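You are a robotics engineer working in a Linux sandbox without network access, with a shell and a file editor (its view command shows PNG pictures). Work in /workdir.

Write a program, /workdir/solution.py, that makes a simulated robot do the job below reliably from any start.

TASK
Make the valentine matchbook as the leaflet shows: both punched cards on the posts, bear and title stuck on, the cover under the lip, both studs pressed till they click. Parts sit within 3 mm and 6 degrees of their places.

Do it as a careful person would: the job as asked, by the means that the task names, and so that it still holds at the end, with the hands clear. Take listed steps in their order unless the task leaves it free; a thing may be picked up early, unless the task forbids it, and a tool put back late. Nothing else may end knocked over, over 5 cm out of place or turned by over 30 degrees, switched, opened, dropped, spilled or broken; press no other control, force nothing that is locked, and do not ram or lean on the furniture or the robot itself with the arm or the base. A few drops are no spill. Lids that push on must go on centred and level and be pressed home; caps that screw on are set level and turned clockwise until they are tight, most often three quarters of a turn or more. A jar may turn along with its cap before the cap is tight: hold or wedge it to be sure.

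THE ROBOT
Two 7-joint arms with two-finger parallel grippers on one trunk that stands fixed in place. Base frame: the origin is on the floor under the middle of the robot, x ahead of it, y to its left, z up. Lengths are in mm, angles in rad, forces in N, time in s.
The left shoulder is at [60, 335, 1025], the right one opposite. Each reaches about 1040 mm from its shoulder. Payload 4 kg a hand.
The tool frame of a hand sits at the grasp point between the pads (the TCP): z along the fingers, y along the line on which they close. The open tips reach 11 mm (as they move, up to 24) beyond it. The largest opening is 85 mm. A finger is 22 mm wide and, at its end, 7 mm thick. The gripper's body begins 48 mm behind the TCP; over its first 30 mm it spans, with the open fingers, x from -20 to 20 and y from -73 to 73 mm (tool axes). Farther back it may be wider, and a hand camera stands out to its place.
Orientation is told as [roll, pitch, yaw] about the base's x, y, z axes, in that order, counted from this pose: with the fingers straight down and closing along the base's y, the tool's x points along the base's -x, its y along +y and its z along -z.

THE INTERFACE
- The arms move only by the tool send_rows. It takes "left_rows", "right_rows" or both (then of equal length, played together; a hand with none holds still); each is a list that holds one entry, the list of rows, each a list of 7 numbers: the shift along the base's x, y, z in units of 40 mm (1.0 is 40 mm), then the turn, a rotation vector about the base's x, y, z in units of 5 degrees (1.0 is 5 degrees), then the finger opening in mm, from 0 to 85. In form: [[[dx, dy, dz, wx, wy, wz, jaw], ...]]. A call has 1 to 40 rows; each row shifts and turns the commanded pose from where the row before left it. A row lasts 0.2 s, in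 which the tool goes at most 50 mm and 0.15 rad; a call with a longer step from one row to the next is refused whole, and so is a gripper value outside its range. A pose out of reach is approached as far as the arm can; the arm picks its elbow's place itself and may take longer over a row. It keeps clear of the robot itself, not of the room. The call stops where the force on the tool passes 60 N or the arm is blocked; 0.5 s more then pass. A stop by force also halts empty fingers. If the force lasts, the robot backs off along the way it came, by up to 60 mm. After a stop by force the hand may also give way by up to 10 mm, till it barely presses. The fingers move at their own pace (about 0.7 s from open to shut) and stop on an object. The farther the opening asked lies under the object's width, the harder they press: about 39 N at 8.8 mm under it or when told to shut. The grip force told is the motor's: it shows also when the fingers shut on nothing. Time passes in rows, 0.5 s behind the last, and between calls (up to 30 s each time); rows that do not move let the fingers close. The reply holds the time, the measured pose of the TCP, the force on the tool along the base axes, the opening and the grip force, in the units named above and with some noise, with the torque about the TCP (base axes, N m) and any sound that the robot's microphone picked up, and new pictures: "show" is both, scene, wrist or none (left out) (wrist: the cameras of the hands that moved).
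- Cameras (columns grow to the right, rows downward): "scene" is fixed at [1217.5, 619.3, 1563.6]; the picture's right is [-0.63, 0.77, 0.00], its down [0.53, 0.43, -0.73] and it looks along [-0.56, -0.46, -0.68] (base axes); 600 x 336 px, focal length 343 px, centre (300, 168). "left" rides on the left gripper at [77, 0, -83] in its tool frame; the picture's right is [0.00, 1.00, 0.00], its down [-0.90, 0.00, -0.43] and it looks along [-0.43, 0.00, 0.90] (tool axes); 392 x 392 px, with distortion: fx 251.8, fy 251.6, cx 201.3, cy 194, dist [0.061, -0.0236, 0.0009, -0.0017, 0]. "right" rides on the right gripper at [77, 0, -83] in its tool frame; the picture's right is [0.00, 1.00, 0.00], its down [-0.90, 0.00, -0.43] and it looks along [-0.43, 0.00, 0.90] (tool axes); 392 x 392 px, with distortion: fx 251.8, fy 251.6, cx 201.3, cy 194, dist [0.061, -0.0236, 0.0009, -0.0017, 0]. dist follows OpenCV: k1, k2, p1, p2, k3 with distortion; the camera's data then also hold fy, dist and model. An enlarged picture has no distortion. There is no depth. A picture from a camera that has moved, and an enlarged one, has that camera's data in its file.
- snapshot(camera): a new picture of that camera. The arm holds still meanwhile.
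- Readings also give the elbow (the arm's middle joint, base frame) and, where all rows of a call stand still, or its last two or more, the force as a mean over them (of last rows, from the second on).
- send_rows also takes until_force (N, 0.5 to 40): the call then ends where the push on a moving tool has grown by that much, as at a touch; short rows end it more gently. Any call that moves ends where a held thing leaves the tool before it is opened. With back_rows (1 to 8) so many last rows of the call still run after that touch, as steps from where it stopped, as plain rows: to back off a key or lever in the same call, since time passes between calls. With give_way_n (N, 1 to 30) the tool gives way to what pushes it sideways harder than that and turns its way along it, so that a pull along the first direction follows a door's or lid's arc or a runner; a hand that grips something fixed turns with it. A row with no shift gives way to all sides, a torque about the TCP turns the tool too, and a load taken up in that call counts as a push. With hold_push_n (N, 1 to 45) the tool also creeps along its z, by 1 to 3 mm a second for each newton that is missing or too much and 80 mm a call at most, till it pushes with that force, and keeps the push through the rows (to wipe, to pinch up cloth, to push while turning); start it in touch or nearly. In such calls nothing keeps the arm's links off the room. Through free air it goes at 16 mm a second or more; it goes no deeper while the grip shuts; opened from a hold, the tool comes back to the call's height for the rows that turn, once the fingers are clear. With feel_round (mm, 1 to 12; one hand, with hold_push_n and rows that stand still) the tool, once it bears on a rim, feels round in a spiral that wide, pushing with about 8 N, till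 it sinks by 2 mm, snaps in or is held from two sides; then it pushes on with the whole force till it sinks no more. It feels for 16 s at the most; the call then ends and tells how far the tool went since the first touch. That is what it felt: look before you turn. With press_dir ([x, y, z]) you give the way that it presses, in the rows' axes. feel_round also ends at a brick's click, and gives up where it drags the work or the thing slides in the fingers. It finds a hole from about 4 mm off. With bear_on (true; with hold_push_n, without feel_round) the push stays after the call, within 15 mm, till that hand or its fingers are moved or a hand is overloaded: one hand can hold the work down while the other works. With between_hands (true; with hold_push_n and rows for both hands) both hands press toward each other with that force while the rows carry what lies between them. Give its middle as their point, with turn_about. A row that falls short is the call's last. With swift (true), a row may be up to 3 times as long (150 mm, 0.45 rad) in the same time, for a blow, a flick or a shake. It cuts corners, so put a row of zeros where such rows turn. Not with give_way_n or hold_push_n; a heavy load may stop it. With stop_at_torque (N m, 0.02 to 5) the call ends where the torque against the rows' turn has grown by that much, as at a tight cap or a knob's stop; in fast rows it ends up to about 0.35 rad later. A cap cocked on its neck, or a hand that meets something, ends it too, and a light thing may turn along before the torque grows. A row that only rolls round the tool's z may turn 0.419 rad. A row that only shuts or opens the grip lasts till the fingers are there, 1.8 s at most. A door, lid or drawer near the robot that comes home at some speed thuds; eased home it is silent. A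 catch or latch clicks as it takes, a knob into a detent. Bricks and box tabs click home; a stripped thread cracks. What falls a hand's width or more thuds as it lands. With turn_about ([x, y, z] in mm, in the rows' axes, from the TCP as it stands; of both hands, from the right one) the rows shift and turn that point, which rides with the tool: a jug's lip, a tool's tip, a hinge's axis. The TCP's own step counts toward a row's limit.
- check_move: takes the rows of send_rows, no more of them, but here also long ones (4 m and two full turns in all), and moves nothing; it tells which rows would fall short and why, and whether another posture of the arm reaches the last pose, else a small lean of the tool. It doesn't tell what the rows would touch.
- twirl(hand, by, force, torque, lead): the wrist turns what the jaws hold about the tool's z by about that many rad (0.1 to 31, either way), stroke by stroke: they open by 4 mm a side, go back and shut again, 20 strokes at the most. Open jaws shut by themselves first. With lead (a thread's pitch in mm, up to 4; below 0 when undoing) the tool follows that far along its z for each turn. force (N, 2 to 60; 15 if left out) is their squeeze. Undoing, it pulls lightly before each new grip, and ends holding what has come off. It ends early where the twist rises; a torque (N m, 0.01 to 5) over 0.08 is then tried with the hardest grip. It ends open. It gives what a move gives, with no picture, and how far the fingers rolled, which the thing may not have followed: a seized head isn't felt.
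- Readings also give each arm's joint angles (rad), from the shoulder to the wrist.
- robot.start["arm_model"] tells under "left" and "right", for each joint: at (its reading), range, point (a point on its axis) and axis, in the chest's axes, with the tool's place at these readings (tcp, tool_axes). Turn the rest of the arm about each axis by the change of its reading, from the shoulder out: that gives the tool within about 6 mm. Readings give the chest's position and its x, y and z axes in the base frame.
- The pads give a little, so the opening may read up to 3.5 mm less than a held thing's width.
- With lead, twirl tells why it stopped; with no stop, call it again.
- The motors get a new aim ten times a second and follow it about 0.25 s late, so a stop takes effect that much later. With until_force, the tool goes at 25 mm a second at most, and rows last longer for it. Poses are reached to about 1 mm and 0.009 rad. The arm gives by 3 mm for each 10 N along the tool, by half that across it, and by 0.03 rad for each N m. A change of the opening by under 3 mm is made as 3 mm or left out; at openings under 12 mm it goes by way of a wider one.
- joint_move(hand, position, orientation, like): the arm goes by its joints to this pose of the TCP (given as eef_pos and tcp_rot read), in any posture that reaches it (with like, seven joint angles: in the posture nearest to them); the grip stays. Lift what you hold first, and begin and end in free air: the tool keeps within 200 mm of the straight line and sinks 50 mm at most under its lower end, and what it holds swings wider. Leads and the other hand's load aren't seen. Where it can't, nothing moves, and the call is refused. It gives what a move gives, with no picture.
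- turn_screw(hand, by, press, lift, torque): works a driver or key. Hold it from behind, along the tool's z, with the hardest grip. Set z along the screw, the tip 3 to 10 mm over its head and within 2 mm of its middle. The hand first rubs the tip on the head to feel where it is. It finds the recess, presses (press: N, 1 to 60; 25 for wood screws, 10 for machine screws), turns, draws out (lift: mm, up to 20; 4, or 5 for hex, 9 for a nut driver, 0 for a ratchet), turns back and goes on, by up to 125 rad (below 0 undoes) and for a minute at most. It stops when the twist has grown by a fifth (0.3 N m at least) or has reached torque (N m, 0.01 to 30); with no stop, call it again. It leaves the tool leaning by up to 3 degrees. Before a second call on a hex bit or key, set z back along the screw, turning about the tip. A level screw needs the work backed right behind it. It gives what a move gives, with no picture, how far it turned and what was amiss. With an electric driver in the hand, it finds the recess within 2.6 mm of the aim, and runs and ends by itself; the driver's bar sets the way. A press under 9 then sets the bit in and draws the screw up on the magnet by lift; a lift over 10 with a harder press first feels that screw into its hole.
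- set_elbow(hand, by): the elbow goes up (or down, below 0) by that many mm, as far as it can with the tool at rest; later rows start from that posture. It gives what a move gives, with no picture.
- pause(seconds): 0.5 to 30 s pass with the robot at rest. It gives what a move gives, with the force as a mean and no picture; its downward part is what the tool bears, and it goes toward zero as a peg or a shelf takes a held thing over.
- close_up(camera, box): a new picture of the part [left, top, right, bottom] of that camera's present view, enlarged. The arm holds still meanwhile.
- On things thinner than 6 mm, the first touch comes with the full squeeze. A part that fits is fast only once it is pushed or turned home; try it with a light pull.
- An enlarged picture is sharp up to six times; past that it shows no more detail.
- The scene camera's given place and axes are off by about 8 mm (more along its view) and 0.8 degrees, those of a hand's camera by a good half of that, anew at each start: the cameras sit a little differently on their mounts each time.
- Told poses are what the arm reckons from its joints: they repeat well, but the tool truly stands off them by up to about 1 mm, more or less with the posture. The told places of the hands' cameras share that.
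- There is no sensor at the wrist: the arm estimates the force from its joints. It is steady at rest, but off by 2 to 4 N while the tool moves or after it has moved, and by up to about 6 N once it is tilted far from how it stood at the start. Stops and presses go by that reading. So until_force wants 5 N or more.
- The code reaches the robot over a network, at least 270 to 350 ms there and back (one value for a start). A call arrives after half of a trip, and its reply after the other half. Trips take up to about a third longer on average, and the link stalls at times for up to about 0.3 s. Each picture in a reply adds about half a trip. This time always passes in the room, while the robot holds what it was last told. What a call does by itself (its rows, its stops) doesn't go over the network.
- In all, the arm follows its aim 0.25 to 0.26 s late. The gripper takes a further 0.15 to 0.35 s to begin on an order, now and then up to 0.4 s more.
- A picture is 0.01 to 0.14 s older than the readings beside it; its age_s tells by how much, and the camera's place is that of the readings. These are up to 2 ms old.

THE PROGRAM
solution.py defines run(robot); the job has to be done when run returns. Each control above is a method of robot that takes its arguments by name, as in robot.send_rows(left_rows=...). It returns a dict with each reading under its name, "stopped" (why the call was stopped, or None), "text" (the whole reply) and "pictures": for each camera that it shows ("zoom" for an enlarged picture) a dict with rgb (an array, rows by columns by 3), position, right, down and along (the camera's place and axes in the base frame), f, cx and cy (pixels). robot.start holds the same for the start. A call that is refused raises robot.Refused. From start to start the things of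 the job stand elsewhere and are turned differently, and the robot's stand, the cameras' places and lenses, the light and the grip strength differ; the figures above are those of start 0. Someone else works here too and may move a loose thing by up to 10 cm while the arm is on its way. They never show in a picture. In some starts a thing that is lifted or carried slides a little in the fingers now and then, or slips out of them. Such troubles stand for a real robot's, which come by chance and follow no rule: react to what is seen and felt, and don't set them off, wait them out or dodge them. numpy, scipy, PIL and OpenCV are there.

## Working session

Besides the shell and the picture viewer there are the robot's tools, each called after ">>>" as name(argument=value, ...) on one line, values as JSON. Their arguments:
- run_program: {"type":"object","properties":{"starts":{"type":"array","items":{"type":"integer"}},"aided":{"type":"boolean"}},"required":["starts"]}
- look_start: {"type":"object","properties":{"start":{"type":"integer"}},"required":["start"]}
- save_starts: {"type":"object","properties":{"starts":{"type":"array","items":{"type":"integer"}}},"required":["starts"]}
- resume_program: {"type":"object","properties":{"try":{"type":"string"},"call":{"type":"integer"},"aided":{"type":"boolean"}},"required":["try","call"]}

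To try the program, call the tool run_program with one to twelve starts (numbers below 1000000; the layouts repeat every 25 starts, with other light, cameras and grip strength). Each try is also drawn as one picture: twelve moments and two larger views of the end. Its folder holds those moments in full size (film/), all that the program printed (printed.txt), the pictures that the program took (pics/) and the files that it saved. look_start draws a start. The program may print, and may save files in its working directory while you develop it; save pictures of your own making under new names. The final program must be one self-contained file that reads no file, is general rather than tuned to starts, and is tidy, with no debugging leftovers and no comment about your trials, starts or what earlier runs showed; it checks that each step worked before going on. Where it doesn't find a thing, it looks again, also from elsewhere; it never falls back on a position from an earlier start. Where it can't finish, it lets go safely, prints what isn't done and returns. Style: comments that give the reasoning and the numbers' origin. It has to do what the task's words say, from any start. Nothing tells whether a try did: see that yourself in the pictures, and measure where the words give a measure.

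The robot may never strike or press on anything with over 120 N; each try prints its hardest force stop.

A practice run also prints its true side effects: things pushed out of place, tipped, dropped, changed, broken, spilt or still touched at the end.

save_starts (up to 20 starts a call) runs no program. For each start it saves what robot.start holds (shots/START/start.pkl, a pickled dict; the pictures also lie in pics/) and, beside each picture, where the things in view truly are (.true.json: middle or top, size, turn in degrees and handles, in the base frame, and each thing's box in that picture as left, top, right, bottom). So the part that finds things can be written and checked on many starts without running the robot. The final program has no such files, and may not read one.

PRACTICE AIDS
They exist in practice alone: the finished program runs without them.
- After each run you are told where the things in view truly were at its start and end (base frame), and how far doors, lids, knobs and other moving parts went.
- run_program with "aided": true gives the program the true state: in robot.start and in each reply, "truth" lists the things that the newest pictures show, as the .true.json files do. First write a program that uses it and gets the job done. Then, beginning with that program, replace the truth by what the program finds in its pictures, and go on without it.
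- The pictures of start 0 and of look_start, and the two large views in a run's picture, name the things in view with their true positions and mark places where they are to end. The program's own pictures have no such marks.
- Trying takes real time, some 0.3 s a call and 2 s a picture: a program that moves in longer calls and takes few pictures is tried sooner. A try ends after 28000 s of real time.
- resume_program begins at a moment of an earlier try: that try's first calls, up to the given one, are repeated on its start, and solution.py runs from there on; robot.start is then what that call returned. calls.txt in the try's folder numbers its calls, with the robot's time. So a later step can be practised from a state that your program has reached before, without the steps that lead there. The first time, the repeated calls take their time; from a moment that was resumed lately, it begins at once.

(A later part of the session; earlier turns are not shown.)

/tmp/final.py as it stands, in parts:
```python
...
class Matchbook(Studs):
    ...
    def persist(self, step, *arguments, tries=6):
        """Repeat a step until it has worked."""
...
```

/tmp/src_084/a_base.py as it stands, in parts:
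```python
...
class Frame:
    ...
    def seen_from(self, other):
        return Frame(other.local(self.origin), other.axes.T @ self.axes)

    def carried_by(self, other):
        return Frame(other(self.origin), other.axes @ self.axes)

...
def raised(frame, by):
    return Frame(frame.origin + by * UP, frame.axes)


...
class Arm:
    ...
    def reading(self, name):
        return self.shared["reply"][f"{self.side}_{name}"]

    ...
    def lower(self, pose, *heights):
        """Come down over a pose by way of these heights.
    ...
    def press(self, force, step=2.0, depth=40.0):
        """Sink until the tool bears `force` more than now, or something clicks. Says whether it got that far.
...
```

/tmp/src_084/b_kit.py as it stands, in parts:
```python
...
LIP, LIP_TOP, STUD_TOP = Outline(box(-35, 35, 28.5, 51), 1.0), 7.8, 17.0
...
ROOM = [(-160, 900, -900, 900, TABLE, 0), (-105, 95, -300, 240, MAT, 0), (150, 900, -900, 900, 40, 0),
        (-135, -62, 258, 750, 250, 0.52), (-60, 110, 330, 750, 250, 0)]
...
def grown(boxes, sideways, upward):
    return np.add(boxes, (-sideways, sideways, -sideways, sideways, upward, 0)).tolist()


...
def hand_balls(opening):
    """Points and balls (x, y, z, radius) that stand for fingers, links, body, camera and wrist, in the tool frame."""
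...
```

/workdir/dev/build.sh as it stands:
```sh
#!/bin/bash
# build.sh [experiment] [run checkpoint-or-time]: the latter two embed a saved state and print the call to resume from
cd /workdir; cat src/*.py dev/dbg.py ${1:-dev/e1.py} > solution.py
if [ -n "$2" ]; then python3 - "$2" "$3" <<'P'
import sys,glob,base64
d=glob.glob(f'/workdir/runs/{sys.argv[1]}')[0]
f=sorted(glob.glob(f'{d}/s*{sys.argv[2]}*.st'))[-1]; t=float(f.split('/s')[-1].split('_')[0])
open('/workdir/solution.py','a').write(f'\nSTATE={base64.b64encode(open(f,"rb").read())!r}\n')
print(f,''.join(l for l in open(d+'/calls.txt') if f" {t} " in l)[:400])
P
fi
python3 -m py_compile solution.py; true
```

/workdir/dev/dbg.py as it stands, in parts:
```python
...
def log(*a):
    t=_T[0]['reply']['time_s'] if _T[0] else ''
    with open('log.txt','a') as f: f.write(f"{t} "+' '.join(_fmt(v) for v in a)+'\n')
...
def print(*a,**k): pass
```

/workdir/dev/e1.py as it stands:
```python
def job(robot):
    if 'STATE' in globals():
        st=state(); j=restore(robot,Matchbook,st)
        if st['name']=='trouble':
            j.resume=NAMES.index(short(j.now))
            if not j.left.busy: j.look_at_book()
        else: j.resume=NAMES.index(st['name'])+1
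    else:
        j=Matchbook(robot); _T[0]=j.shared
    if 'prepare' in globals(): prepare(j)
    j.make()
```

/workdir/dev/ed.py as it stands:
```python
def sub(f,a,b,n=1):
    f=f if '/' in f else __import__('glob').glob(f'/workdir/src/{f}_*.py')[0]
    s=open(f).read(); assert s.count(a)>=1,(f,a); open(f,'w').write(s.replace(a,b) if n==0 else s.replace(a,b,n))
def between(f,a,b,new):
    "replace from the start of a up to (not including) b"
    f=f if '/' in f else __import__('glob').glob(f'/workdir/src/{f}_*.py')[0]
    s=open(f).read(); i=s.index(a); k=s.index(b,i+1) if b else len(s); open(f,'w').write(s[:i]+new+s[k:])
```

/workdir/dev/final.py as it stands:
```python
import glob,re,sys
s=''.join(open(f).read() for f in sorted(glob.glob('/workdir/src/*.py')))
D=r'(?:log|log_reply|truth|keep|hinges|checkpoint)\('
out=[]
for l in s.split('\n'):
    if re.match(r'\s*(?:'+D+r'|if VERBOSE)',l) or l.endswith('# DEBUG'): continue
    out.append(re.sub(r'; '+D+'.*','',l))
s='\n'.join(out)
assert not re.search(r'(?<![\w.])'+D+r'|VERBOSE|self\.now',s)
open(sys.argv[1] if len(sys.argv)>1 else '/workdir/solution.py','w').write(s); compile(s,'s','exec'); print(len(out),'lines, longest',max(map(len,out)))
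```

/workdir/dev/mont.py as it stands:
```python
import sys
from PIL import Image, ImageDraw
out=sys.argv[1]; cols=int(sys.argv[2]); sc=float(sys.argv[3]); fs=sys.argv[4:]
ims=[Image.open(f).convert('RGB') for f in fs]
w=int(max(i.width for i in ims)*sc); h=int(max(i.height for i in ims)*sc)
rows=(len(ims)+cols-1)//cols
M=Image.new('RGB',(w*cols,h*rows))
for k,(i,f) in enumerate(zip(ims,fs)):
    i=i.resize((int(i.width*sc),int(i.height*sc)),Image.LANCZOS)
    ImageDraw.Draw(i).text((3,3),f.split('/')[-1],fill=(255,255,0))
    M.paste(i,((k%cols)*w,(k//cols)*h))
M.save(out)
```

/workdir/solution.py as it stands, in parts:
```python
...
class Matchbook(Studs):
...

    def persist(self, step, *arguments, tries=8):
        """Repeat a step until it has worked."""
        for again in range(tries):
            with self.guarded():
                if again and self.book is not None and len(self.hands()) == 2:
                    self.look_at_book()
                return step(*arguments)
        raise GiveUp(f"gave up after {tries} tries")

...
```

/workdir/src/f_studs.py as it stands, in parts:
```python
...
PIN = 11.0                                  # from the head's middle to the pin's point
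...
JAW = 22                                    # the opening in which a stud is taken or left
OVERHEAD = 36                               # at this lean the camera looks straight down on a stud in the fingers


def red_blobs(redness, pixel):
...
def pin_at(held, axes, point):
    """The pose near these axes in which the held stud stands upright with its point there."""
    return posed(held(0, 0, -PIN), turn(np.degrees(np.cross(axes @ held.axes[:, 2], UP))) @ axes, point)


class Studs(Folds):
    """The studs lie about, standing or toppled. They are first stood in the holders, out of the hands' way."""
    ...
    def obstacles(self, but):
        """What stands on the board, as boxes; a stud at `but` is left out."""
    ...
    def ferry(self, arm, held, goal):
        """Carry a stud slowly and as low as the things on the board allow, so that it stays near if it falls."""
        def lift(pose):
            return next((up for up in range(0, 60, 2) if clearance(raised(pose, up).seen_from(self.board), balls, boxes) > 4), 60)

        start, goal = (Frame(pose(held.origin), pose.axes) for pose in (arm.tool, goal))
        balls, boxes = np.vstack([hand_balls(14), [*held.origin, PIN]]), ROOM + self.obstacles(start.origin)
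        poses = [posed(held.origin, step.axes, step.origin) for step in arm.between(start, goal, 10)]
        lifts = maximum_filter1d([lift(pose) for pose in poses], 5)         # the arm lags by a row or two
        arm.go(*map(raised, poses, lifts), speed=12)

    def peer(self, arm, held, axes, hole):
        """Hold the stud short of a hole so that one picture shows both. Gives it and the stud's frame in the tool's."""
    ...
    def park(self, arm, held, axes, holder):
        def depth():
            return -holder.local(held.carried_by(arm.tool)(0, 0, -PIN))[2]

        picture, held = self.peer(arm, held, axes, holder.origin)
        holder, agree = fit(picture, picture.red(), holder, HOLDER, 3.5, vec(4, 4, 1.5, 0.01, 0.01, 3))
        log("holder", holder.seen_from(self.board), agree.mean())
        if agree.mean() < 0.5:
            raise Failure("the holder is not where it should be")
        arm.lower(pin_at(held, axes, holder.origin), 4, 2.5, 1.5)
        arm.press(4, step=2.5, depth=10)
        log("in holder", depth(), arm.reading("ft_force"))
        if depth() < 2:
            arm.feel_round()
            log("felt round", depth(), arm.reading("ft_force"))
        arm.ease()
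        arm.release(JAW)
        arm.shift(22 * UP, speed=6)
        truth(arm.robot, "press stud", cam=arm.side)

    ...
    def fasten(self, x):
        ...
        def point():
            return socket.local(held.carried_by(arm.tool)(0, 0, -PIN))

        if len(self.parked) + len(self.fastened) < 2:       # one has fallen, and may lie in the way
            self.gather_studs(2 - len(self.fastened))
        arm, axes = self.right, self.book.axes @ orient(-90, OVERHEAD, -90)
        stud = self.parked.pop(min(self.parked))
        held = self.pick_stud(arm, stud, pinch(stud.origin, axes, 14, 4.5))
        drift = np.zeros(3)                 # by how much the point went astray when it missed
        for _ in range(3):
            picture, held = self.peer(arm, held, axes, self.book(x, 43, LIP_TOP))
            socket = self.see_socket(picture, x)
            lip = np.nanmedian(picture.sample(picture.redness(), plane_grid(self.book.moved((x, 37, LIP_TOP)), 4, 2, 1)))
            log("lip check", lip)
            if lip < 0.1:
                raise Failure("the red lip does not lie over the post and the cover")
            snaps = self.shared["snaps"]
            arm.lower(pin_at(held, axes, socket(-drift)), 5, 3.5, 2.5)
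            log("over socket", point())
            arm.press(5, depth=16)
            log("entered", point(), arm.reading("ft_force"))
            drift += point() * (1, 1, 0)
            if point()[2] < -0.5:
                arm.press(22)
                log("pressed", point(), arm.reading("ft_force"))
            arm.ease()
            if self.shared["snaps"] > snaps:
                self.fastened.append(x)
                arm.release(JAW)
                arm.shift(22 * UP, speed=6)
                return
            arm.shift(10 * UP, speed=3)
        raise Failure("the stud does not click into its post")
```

```bash
cd /workdir; python3 - <<'P'
import sys; sys.path.insert(0,'dev')
from ed import *
sub('f',"""OVERHEAD = 36                               # at this lean the camera looks straight down on a stud in the fingers
""","""OVERHEAD = 36                               # at this lean the camera looks straight down on a stud in the fingers
SAG = 7                                     # unseen from above, a stud can slide down so far before its rim leaves the pads
""")
sub('f',"""        balls, boxes = np.vstack([hand_balls(14), [*held.origin, PIN]]), ROOM + self.obstacles(start.origin)
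""","""        balls, boxes = np.vstack([hand_balls(14), [*held.origin, PIN]]), ROOM + grown(self.obstacles(start.origin), 0, SAG - 3)
""")
sub('f',"""        arm.lower(pin_at(held, axes, holder.origin), 4, 2.5, 1.5)
""","""        arm.lower(pin_at(held, axes, holder.origin), SAG + 2, 4, 2.5, 1.5)
""")
sub('f',"""self.peer(arm, held, axes, self.book(x, 43, LIP_TOP))""","""self.peer(arm, held, axes, self.book(x, 43, LIP_TOP + SAG - 4))""")
sub('f',"""socket(-drift)), 5, 3.5, 2.5)""","""socket(-drift)), SAG + 3, SAG + 1, 4, 2.5)""")
sub('f',"""            if point()[2] < -0.5:
                arm.press(22)
                log("pressed", point(), arm.reading("ft_force"))
""","""            arm.press(22)                   # it clicks at about 15 N; as it may have sagged, its depth would tell nothing
            log("pressed", point(), arm.reading("ft_force"))
""")
P
cat > dev/e11.py <<'P'
exec_e1=None
SL=[5.5,3.0,5.5,3.0]
def prepare(j):
    orig=j.pick_stud
    def pick(arm,stud,grip):
        s=SL.pop(0) if SL else 0
        held=orig(arm,stud,raised(grip,s)); log('FORCED SLIDE',s)
        return raised(held.carried_by(arm.tool),s).seen_from(arm.tool)
    j.pick_stud=pick
P
cat dev/e1.py dev/e11.py > /tmp/e11.py; ls runs/083_start116/*.st; dev/build.sh /tmp/e11.py 083_start116 folded
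```

```text
runs/083_start116/s0102.8_setup.st
runs/083_start116/s0125.4_parts.st
runs/083_start116/s0293.3_parked.st
runs/083_start116/s0338.4_blue.st
runs/083_start116/s0381.8_pink.st
runs/083_start116/s0452.4_bear.st
runs/083_start116/s0539.7_cover.st
runs/083_start116/s0604.1_folded.st
runs/083_start116/s0660.9_stud1.st
runs/083_start116/s0705.6_stud2.st
runs/083_start116/s0781.7_title.st
/workdir/runs/083_start116/s0604.1_folded.st 275 604.1 s send_rows
```

>>> resume_program(try="runs/083_start116", call=275, aided=true)

```text
start 116: the program ran to its end; ended at 637 s after 13 calls; force stops 0; side effects: none; picture: runs/086_start116/film.png
truly, at the start (base frame, mm): blue punched card middle [625.0, 155.0, 771.0], turned 178.0 degrees; pink punched card middle [625.0, -275.0, 771.0], turned -178.0 degrees; padded bear sticker middle [530.0, 139.0, 771.0], turned -180.0 degrees; padded title sticker middle [530.0, -295.0, 771.0], turned -180.0 degrees; red press stud middle [562.0, -198.0, 766.0], turned -81.0 degrees; red press stud middle [476.0, -76.0, 758.0], turned 137.0 degrees; matchbook leaflet middle [573.0, 442.0, 883.0], turned -87.0 degrees; matchbook wrap lip middle [590.0, 41.0, 768.0], turned to 0.0 degrees (shut 90.0, open 0.0); matchbook wrap foot fold middle [590.0, 26.0, 768.0], turned to 0.0 degrees (shut 90.0, open 0.0); matchbook wrap front cover middle [590.0, -133.0, 768.0], turned to -0.0 degrees (shut 90.0, open 0.0); matchbook wrap middle [590.0, -30.0, 768.0], turned -180.0 degrees; matchbook wrap spine middle [590.0, -85.0, 768.0], turned to -0.0 degrees (shut 90.0, open 0.0); pink library card middle [785.0, 335.0, 750.0], turned -86.0 degrees; grey project board middle [585.0, -60.0, 760.0], turned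 -90.0 degrees; cream library card middle [782.0, 415.0, 750.0], turned -93.0 degrees
truly, at the end (base frame, mm): blue punched card middle [592.0, -41.0, 770.0], turned -178.0 degrees; pink punched card middle [592.0, -41.0, 771.0], turned -178.0 degrees; padded bear sticker middle [593.0, -50.0, 773.0], turned -178.0 degrees; padded title sticker middle [531.0, -295.0, 771.0], turned 180.0 degrees; red press stud middle [516.0, -235.0, 770.0], turned -150.0 degrees; matchbook leaflet middle [573.0, 442.0, 883.0], turned -87.0 degrees; word sticker middle [746.0, -455.0, 751.0], turned -90.0 degrees; matchbook wrap front cover middle [594.0, -97.0, 817.0], turned to 53.2 degrees (shut 90.0, open 0.0)
truly, parts that move: matchbook wrap lip turns from 90 (shut) to 0 (open) degrees: 0 at the start, -3.4 to 94.5 on the way, 55.2 at the end; matchbook wrap foot fold turns from 90 (shut) to 0 (open) degrees: 0 at the start, -0.6 to 119.9 on the way, 39.3 at the end; matchbook wrap front cover turns from 90 (shut) to 0 (open) degrees: -0 at the start, -0 to 95.8 on the way, 53.2 at the end; matchbook wrap spine turns from 90 (shut) to 0 (open) degrees: -0 at the start, -1.3 to 119.6 on the way, 41.2 at the end
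```

```bash
cd /workdir; cut -c1-330 runs/086_start116/log.txt
```

```text
608.2 see stud [-0.04, 0.6, -0.0] [-0.0, 0.0, -0.0] 0.03
615.9 no grip 0.00 24.00
618.8 TROUBLE the right hand did not get a grip
618.8    TRUE red press stud:[516, -190, 770] y-81.0 t0 | red press stud:[516, -235, 770] y-150.0 t0
621.7 CRASH make:1849>persist:1794>__exit__:162>guarded:778>checkpoint:1916 AttributeError("Can't get local object 'prepare.<locals>.pick'")
633.4 rest left [-55.0, 32.0, -76.0, 77.0, 31.0, 93.0, 74.0]
636.6 rest right [-51.0, 28.0, -65.0, 76.0, 25.0, 91.0, 80.0]
```

```bash
cd /workdir; cat > dev/e11.py <<'P'
SL=[4.0,2.5]
_orig=Studs.pick_stud
def _pick(j,arm,stud,grip):
    s=SL.pop(0) if SL else 0
    held=_orig(j,arm,stud,raised(grip,s)); log('FORCED SLIDE',s)
    return raised(held.carried_by(arm.tool),s).seen_from(arm.tool)
Studs.pick_stud=_pick
P
cat dev/e1.py dev/e11.py > /tmp/e11.py; dev/build.sh /tmp/e11.py 083_start116 folded
```

```text
/workdir/runs/083_start116/s0604.1_folded.st 275 604.1 s send_rows
```

>>> resume_program(try="runs/083_start116", call=275, aided=true)

```text
start 116: the program ran to its end; ended at 790 s after 102 calls; force stops 0; side effects: none; picture: runs/087_start116/film.png
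truly, at the start (base frame, mm): blue punched card middle [625.0, 155.0, 771.0], turned 178.0 degrees; pink punched card middle [625.0, -275.0, 771.0], turned -178.0 degrees; padded bear sticker middle [530.0, 139.0, 771.0], turned -180.0 degrees; padded title sticker middle [530.0, -295.0, 771.0], turned -180.0 degrees; red press stud middle [562.0, -198.0, 766.0], turned -81.0 degrees; red press stud middle [476.0, -76.0, 758.0], turned 137.0 degrees; matchbook leaflet middle [573.0, 442.0, 883.0], turned -87.0 degrees; matchbook wrap lip middle [590.0, 41.0, 768.0], turned to 0.0 degrees (shut 90.0, open 0.0); matchbook wrap foot fold middle [590.0, 26.0, 768.0], turned to 0.0 degrees (shut 90.0, open 0.0); matchbook wrap front cover middle [590.0, -133.0, 768.0], turned to -0.0 degrees (shut 90.0, open 0.0); matchbook wrap middle [590.0, -30.0, 768.0], turned -180.0 degrees; matchbook wrap spine middle [590.0, -85.0, 768.0], turned to -0.0 degrees (shut 90.0, open 0.0); pink library card middle [785.0, 335.0, 750.0], turned -86.0 degrees; grey project board middle [585.0, -60.0, 760.0], turned -90.0 degrees; cream library card middle [782.0, 415.0, 750.0], turned -93.0 degrees
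truly, at the end (base frame, mm): padded title sticker middle [591.0, -64.0, 777.0], turned 178.0 degrees; red press stud middle [575.0, 14.0, 780.0], turned -82.0 degrees; red press stud middle [611.0, 13.0, 780.0], turned -149.0 degrees; matchbook leaflet middle [573.0, 442.0, 883.0], turned -87.0 degrees; word sticker middle [746.0, -455.0, 751.0], turned -90.0 degrees
truly, parts that move: matchbook wrap lip turns from 90 (shut) to 0 (open) degrees: 0 at the start, 0 to 94.5 on the way, 77 at the end; matchbook wrap foot fold turns from 90 (shut) to 0 (open) degrees: 0 at the start, 0 to 101 on the way, 101 at the end; matchbook wrap front cover turns from 90 (shut) to 0 (open) degrees: -0 at the start, -0 to 91.5 on the way, 85.9 at the end; matchbook wrap spine turns from 90 (shut) to 0 (open) degrees: -0 at the start, -0 to 95 on the way, 93.6 at the end; heart matchbook cover turns from 0 (shut) to 165 (open) degrees: -0 at the start, -0 to -0 on the way, -0 at the end
```

```bash
cd /workdir; cut -c1-230 runs/087_start116/log.txt
```

```text
608.2 see stud [-0.0, 0.59, -0.0] [-0.0, -0.0, -0.0] 0.03
617.2 FORCED SLIDE 4.00
626.8 held stud [1.37, -0.18, -0.0]
626.8    TRUE red press stud:[516, -190, 770] y-81.0 t0 | red press stud:[608, -13, 788] y-148.0 t1
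626.8 socket [19.3, 45.5, 6.6] 0.14
626.8 lip check 0.23
633.9 over socket [-0.26, 0.1, 2.9]
637.6 entered [0.12, 0.23, 2.53] [0.7, 0.5, 9.2]
645.1    REPLY right heard: snap q [-9.0, 67.0, -53.0, 78.0, 19.0, 38.0, 62.0] tool [610.1, 9.1, 809.1]
645.1 pressed [0.6, 1.0, 1.16] [0.4, 0.8, 17.8]
651.3    HINGE stud 1 spine None cover 90.6 foot 89.4 lip 93.2 | [591.0, -29.0, 768.0] y179.0 t0
658.8 CHECKPOINT stud1
661.9 see stud [0.14, 0.55, -0.0] [-0.0, 0.0, 0.0] 0.03
671.1 FORCED SLIDE 2.50
679.0 held stud [1.05, -0.16, -0.0]
679.0    TRUE red press stud:[572, -12, 791] y-82.0 t0 | red press stud:[610, 14, 780] y-148.0 t0
679.0 socket [-16.8, 45.9, 6.6] 0.12
679.0 lip check 0.21
685.8 over socket [0.51, -0.78, 2.0]
689.6 entered [0.66, -0.55, 0.31] [-1.1, 1.1, 6.3]
697.0    REPLY right heard: snap q [-10.0, 64.0, -52.0, 86.0, 20.0, 32.0, 59.0] tool [574.9, 9.2, 807.5]
697.0 pressed [1.43, 0.05, -0.75] [0.3, 0.9, 16.0]
703.3 CHECKPOINT stud2
710.5 rest left [-55.0, 36.0, -83.0, 76.0, 36.0, 97.0, 69.0]
712.8 book coarse <[2.52, 1.35, 7.3] y-3.28 t0.0> 0.82
712.8    TRUE wrap foot fold:99.4 | wrap front cover:90.8 | wrap lip:78.8 | wrap spine:88.8 | wrap:[592, -30, 768] y178.0 t0
712.8 book <[1.74, 0.49, 7.4] y-2.06 t0.0> 79
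712.8 misplaced title <[-50.85, -232.42, -5.79] y2.05 t0.0>
718.0 locate title <[-59.19, -264.43, 3.21] y-0.00 t0.0> 0.90
726.8 gripped right [0.0, 0.0, 0.0] 3.20 56.20 20.20 [0.39, -0.15, 0.25] [-0.7, 0.5, 1.5]
731.6 book <[2.19, 0.82, 7.35] y-1.90 t0.0> 48
744.0 lowered [0.2, -0.26, 1.21] [-0.5, 0.5, 2.4]
756.7 pinned 1.50 [-0.0, -31.48, 9.99] [-0.3, 1.7, 5.9] [0.0, 0.1, 0.6]
760.5 pressed [-0.02, -31.14, 8.39] [-1.4, 3.1, 4.7]
774.0 rest left [-55.0, 34.0, -79.0, 76.0, 34.0, 95.0, 71.0]
776.0 book coarse <[2.19, 0.82, 7.3] y-1.90 t0.0> 0.80
776.0    TRUE wrap foot fold:101.0 | wrap front cover:85.9 | wrap lip:77.0 | wrap spine:93.6
776.0 book <[1.71, 0.5, 7.41] y-2.03 t0.0> 82
776.0 skew -0.44 12
779.6 book coarse <[1.71, 0.5, 7.3] y-2.03 t0.0> 0.81
779.6    TRUE wrap foot fold:101.0 | wrap front cover:85.9 | wrap lip:77.0 | wrap spine:93.6
779.6 book <[1.79, 0.67, 7.4] y-2.01 t0.0> 82
779.6 misplaced title <[0.0, 1.0, 0.0] y-0.00 t0.0>
779.6 CHECKPOINT title
779.6    TRUE red press stud:[575, 14, 780] y-82.0 t0 | red press stud:[611, 13, 780] y-149.0 t0 | title sticker:[591, -64, 777] y178.0 t0
779.6    HINGE end spine 93.6 cover 85.9 foot 101.0 lip 77.0 | None yNone tNone
779.6 DONE
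786.3 rest left [-55.0, 34.0, -79.0, 76.0, 34.0, 95.0, 71.0]
790.1 rest right [-47.0, 24.0, -55.0, 77.0, 19.0, 89.0, 85.0]
```

```bash
cd /workdir; d=runs/084_start125; ls $d/pics/*.png | wc -l; python3 dev/mont.py /tmp/m.png 10 0.4 $(ls $d/pics/*.png | sed -n '38,137p')
```

```text
111
```

View /tmp/m.png

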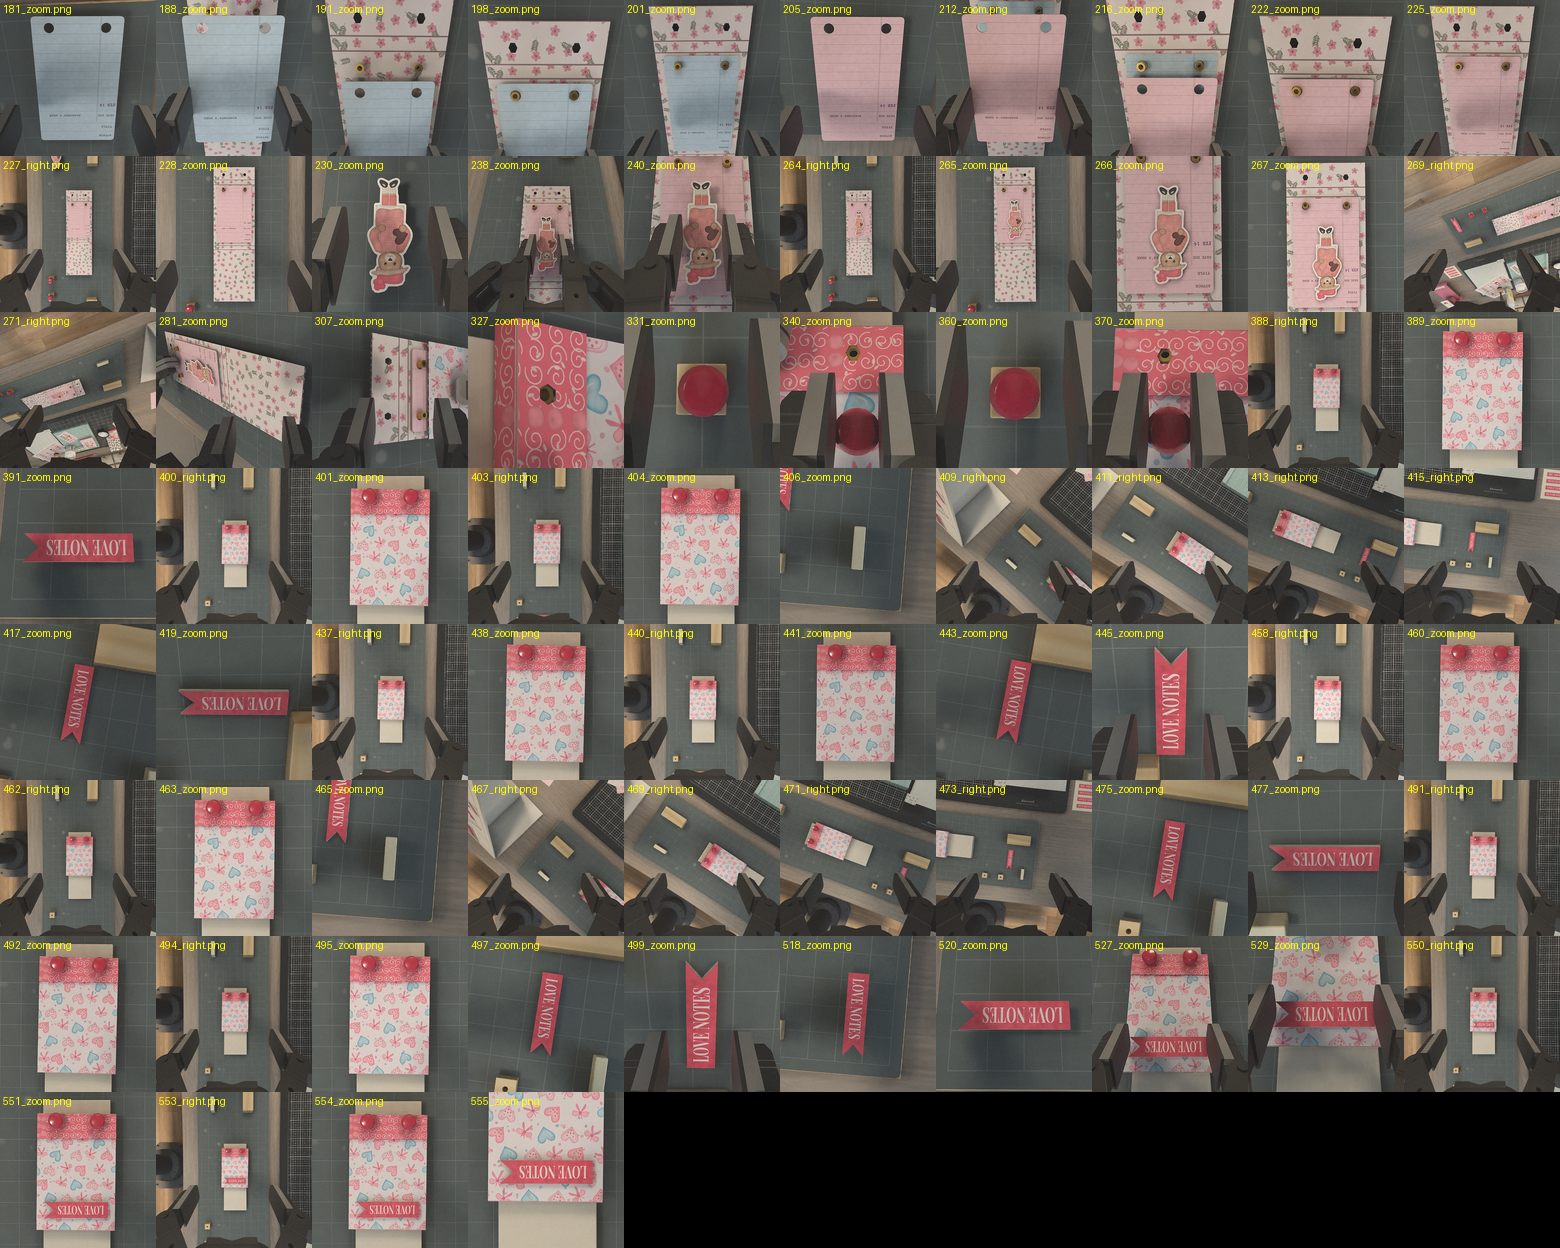

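```bash
cd /workdir; python3 - <<'P'
import glob,re
for f in sorted(glob.glob('runs/0[6-8]*/log.txt')):
    L=open(f).read().split('\n')
    for i,l in enumerate(L):
        if ' scraped ' in l:
            loc=next((x for x in reversed(L[:i]) if ' locate ' in x),'')
            nx=next((x for x in L[i+1:] if 'gripped' in x or 'no grip' in x),'')
            print(f.split('/')[1],loc[:75],'|',l[l.rfind('['):],'|',nx[:62])
P
```

```text
066_start64 499.8 locate bear <[1.49, 34.5, 4.8] y0.75 t0.0> 0.94 | [45.0, 0.0, -90.0] | 516.8 gripped right [0.0, -8.0, 0.0] 1.60 24.80 19.10 [0.19, -
066_start68 1034.7 locate title <[-11.5, -265.5, -9.0] y0.00 t0.0> 0.92 | [0.0, -0.0, 0.0] | 1050.1 gripped right [0.0, 0.0, 0.0] 1.20 14.00 17.40 [-0.61, 
066_start69 1124.3 locate title <[-12.5, -265.5, -9.0] y-0.00 t0.0> 0.91 | [0.0, -0.0, 0.0] | 1181.9 gripped right [0.0, 0.0, 0.0] 1.20 13.90 18.90 [0.03, -
066_start69 1164.9 locate title <[-12.5, -266.0, -9.0] y-0.00 t0.0> 0.93 | [0.0, -0.0, 0.0] | 1181.9 gripped right [0.0, 0.0, 0.0] 1.20 13.90 18.90 [0.03, -
066_start70 1398.2 locate title <[-7.5, -205.0, -9.0] y-0.00 t0.0> 0.96 | [0.0, -0.0, -90.0] | 1416.8 no grip 50.40 0.70
066_start70 1439.5 locate title <[-7.5, -205.5, -9.0] y-0.75 t0.0> 0.91 | [0.0, -0.0, -90.0] | 1458.0 no grip 49.60 0.60
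066_start70 1480.7 locate title <[-5.49, -205.03, -9.0] y-0.75 t0.0> 0.95 | [0.0, -0.0, -90.0] | 
066_start70 1518.2 locate title <[-6.49, -204.51, -9.0] y-1.50 t0.0> 0.89 | [0.0, -0.0, -90.0] | 
066_start70 1555.8 locate title <[0.01, -204.68, -9.0] y-1.50 t0.0> 0.92 | [0.0, -0.0, -90.0] | 
067_start62 1255.5 locate title <[-7.5, -128.0, -9.0] y0.00 t0.0> 0.90 | [45.0, 0.0, -90.0] | 1274.1 gripped right [0.0, 0.0, 0.0] 1.20 55.90 17.50 [-0.18, 
067_start63 1254.8 locate title <[-46.33, -263.94, 3.0] y-0.01 t0.0> 0.95 | [45.0, 0.0, -90.0] | 1279.7 gripped right [0.0, 0.0, 0.0] 1.20 56.00 18.00 [-0.38, 
067_start63 1324.5 locate title <[-6.01, -134.01, -9.0] y0.75 t0.0> 0.93 | [45.0, 0.0, -90.0] | 1344.9 gripped right [0.0, 0.0, 0.0] 1.20 56.00 19.20 [-0.75, 
067_start64 473.0 locate bear <[0.5, 37.0, 4.8] y-0.00 t0.0> 0.93 | [45.0, 0.0, -90.0] | 491.0 gripped right [0.0, -8.0, 0.0] 1.60 23.90 32.70 [-0.89, 
067_start66 1156.5 locate title <[-9.0, -226.5, -9.0] y0.00 t0.0> 0.93 | [0.0, -0.0, 0.0] | 1173.3 gripped right [0.0, 0.0, 0.0] 1.20 14.10 16.20 [-1.02, 
067_start66 1242.3 locate title <[-43.92, -253.67, -9.0] y-1.21 t0.0> 0.90 | [0.0, -0.0, -90.0] | 1263.8 gripped right [0.0, 8.0, 0.0] 1.20 56.10 17.40 [-0.14, 
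067_start67 1308.5 locate title <[-5.0, -89.0, 1.0] y-0.00 t0.0> 0.83 | [45.0, 0.0, -90.0] | 1335.1 no grip 61.60 22.00
067_start67 1357.6 locate title <[-8.0, -89.0, 1.0] y-0.00 t0.0> 0.86 | [45.0, 0.0, -90.0] | 1384.1 no grip 61.90 21.60
067_start67 1406.9 locate title <[-9.5, -89.5, 1.0] y-0.00 t0.0> 0.87 | [45.0, 0.0, -90.0] | 1433.0 no grip 61.90 21.90
067_start67 1454.4 locate title <[-10.5, -90.0, 1.0] y-0.00 t0.0> 0.85 | [45.0, 0.0, -90.0] | 1480.4 no grip 61.90 21.40
067_start67 1502.3 locate title <[-11.0, -90.5, 1.0] y-0.75 t0.0> 0.85 | [45.0, 0.0, -90.0] | 1528.5 no grip 61.90 21.70
069_start67 1310.3 locate title <[-5.0, -89.0, 1.0] y-0.00 t0.0> 0.89 | [45.0, 0.0, -90.0] | 1328.6 gripped right [0.0, 0.0, 0.0] 1.20 55.90 17.20 [0.31, -
070_start70 1239.0 locate title <[-6.51, -213.99, -9.0] y0.00 t0.0> 0.91 | [0.0, -0.0, 0.0] | 1256.6 gripped right [0.0, 0.0, 0.0] 1.20 14.00 16.40 [0.74, 0
070_start70 1336.6 locate title <[-3.99, -133.5, -9.0] y-7.00 t0.0> 0.96 | [45.0, 0.0, -90.0] | 1356.2 gripped right [0.0, 0.0, 0.0] 1.20 56.00 17.10 [0.0, -0
081_start105 795.3 locate title <[0.95, -35.54, 9.3] y1.50 t0.0> 0.91 | [45.0, 0.0, -90.0] | 816.8 gripped right [0.0, 0.0, 0.0] 1.20 56.00 19.90 [0.34, -0
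083_start101 790.3 locate title <[-10.55, -230.98, -9.0] y2.25 t0.0> 0.88 | [0.0, -0.0, 0.0] | 806.9 gripped right [0.0, 0.0, 0.0] 1.20 13.90 21.40 [-0.42, 0
```

```bash
cd /workdir; python3 - <<'P'
import sys; sys.path.insert(0,'dev')
from ed import *
sub('g',"def persist(self, step, *arguments, tries=8):","def persist(self, step, *arguments, tries=12):")
P
python3 dev/final.py; rm -rf /tmp/src_088; cp -r src /tmp/src_088; cp solution.py /tmp/final_088.py; diff /tmp/final_084.py solution.py
```

```text
1809 lines, longest 130
1395a1396
> SAG = 7                                     # unseen from above, a stud can slide down so far before its rim leaves the pads
1617c1618
<         balls, boxes = np.vstack([hand_balls(14), [*held.origin, PIN]]), ROOM + self.obstacles(start.origin)
---
>         balls, boxes = np.vstack([hand_balls(14), [*held.origin, PIN]]), ROOM + grown(self.obstacles(start.origin), 0, SAG - 3)
1646c1647
<         arm.lower(pin_at(held, axes, holder.origin), 4, 2.5, 1.5)
---
>         arm.lower(pin_at(held, axes, holder.origin), SAG + 2, 4, 2.5, 1.5)
1714c1715
<             picture, held = self.peer(arm, held, axes, self.book(x, 43, LIP_TOP))
---
>             picture, held = self.peer(arm, held, axes, self.book(x, 43, LIP_TOP + SAG - 4))
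1720c1721
<             arm.lower(pin_at(held, axes, socket(-drift)), 5, 3.5, 2.5)
---
>             arm.lower(pin_at(held, axes, socket(-drift)), SAG + 3, SAG + 1, 4, 2.5)
1723,1724c1724
<             if point()[2] < -0.5:
<                 arm.press(22)
---
>             arm.press(22)                   # it clicks at about 15 N; as it may have sagged, its depth would tell nothing
1738c1738
<     def persist(self, step, *arguments, tries=8):
---
>     def persist(self, step, *arguments, tries=12):
```

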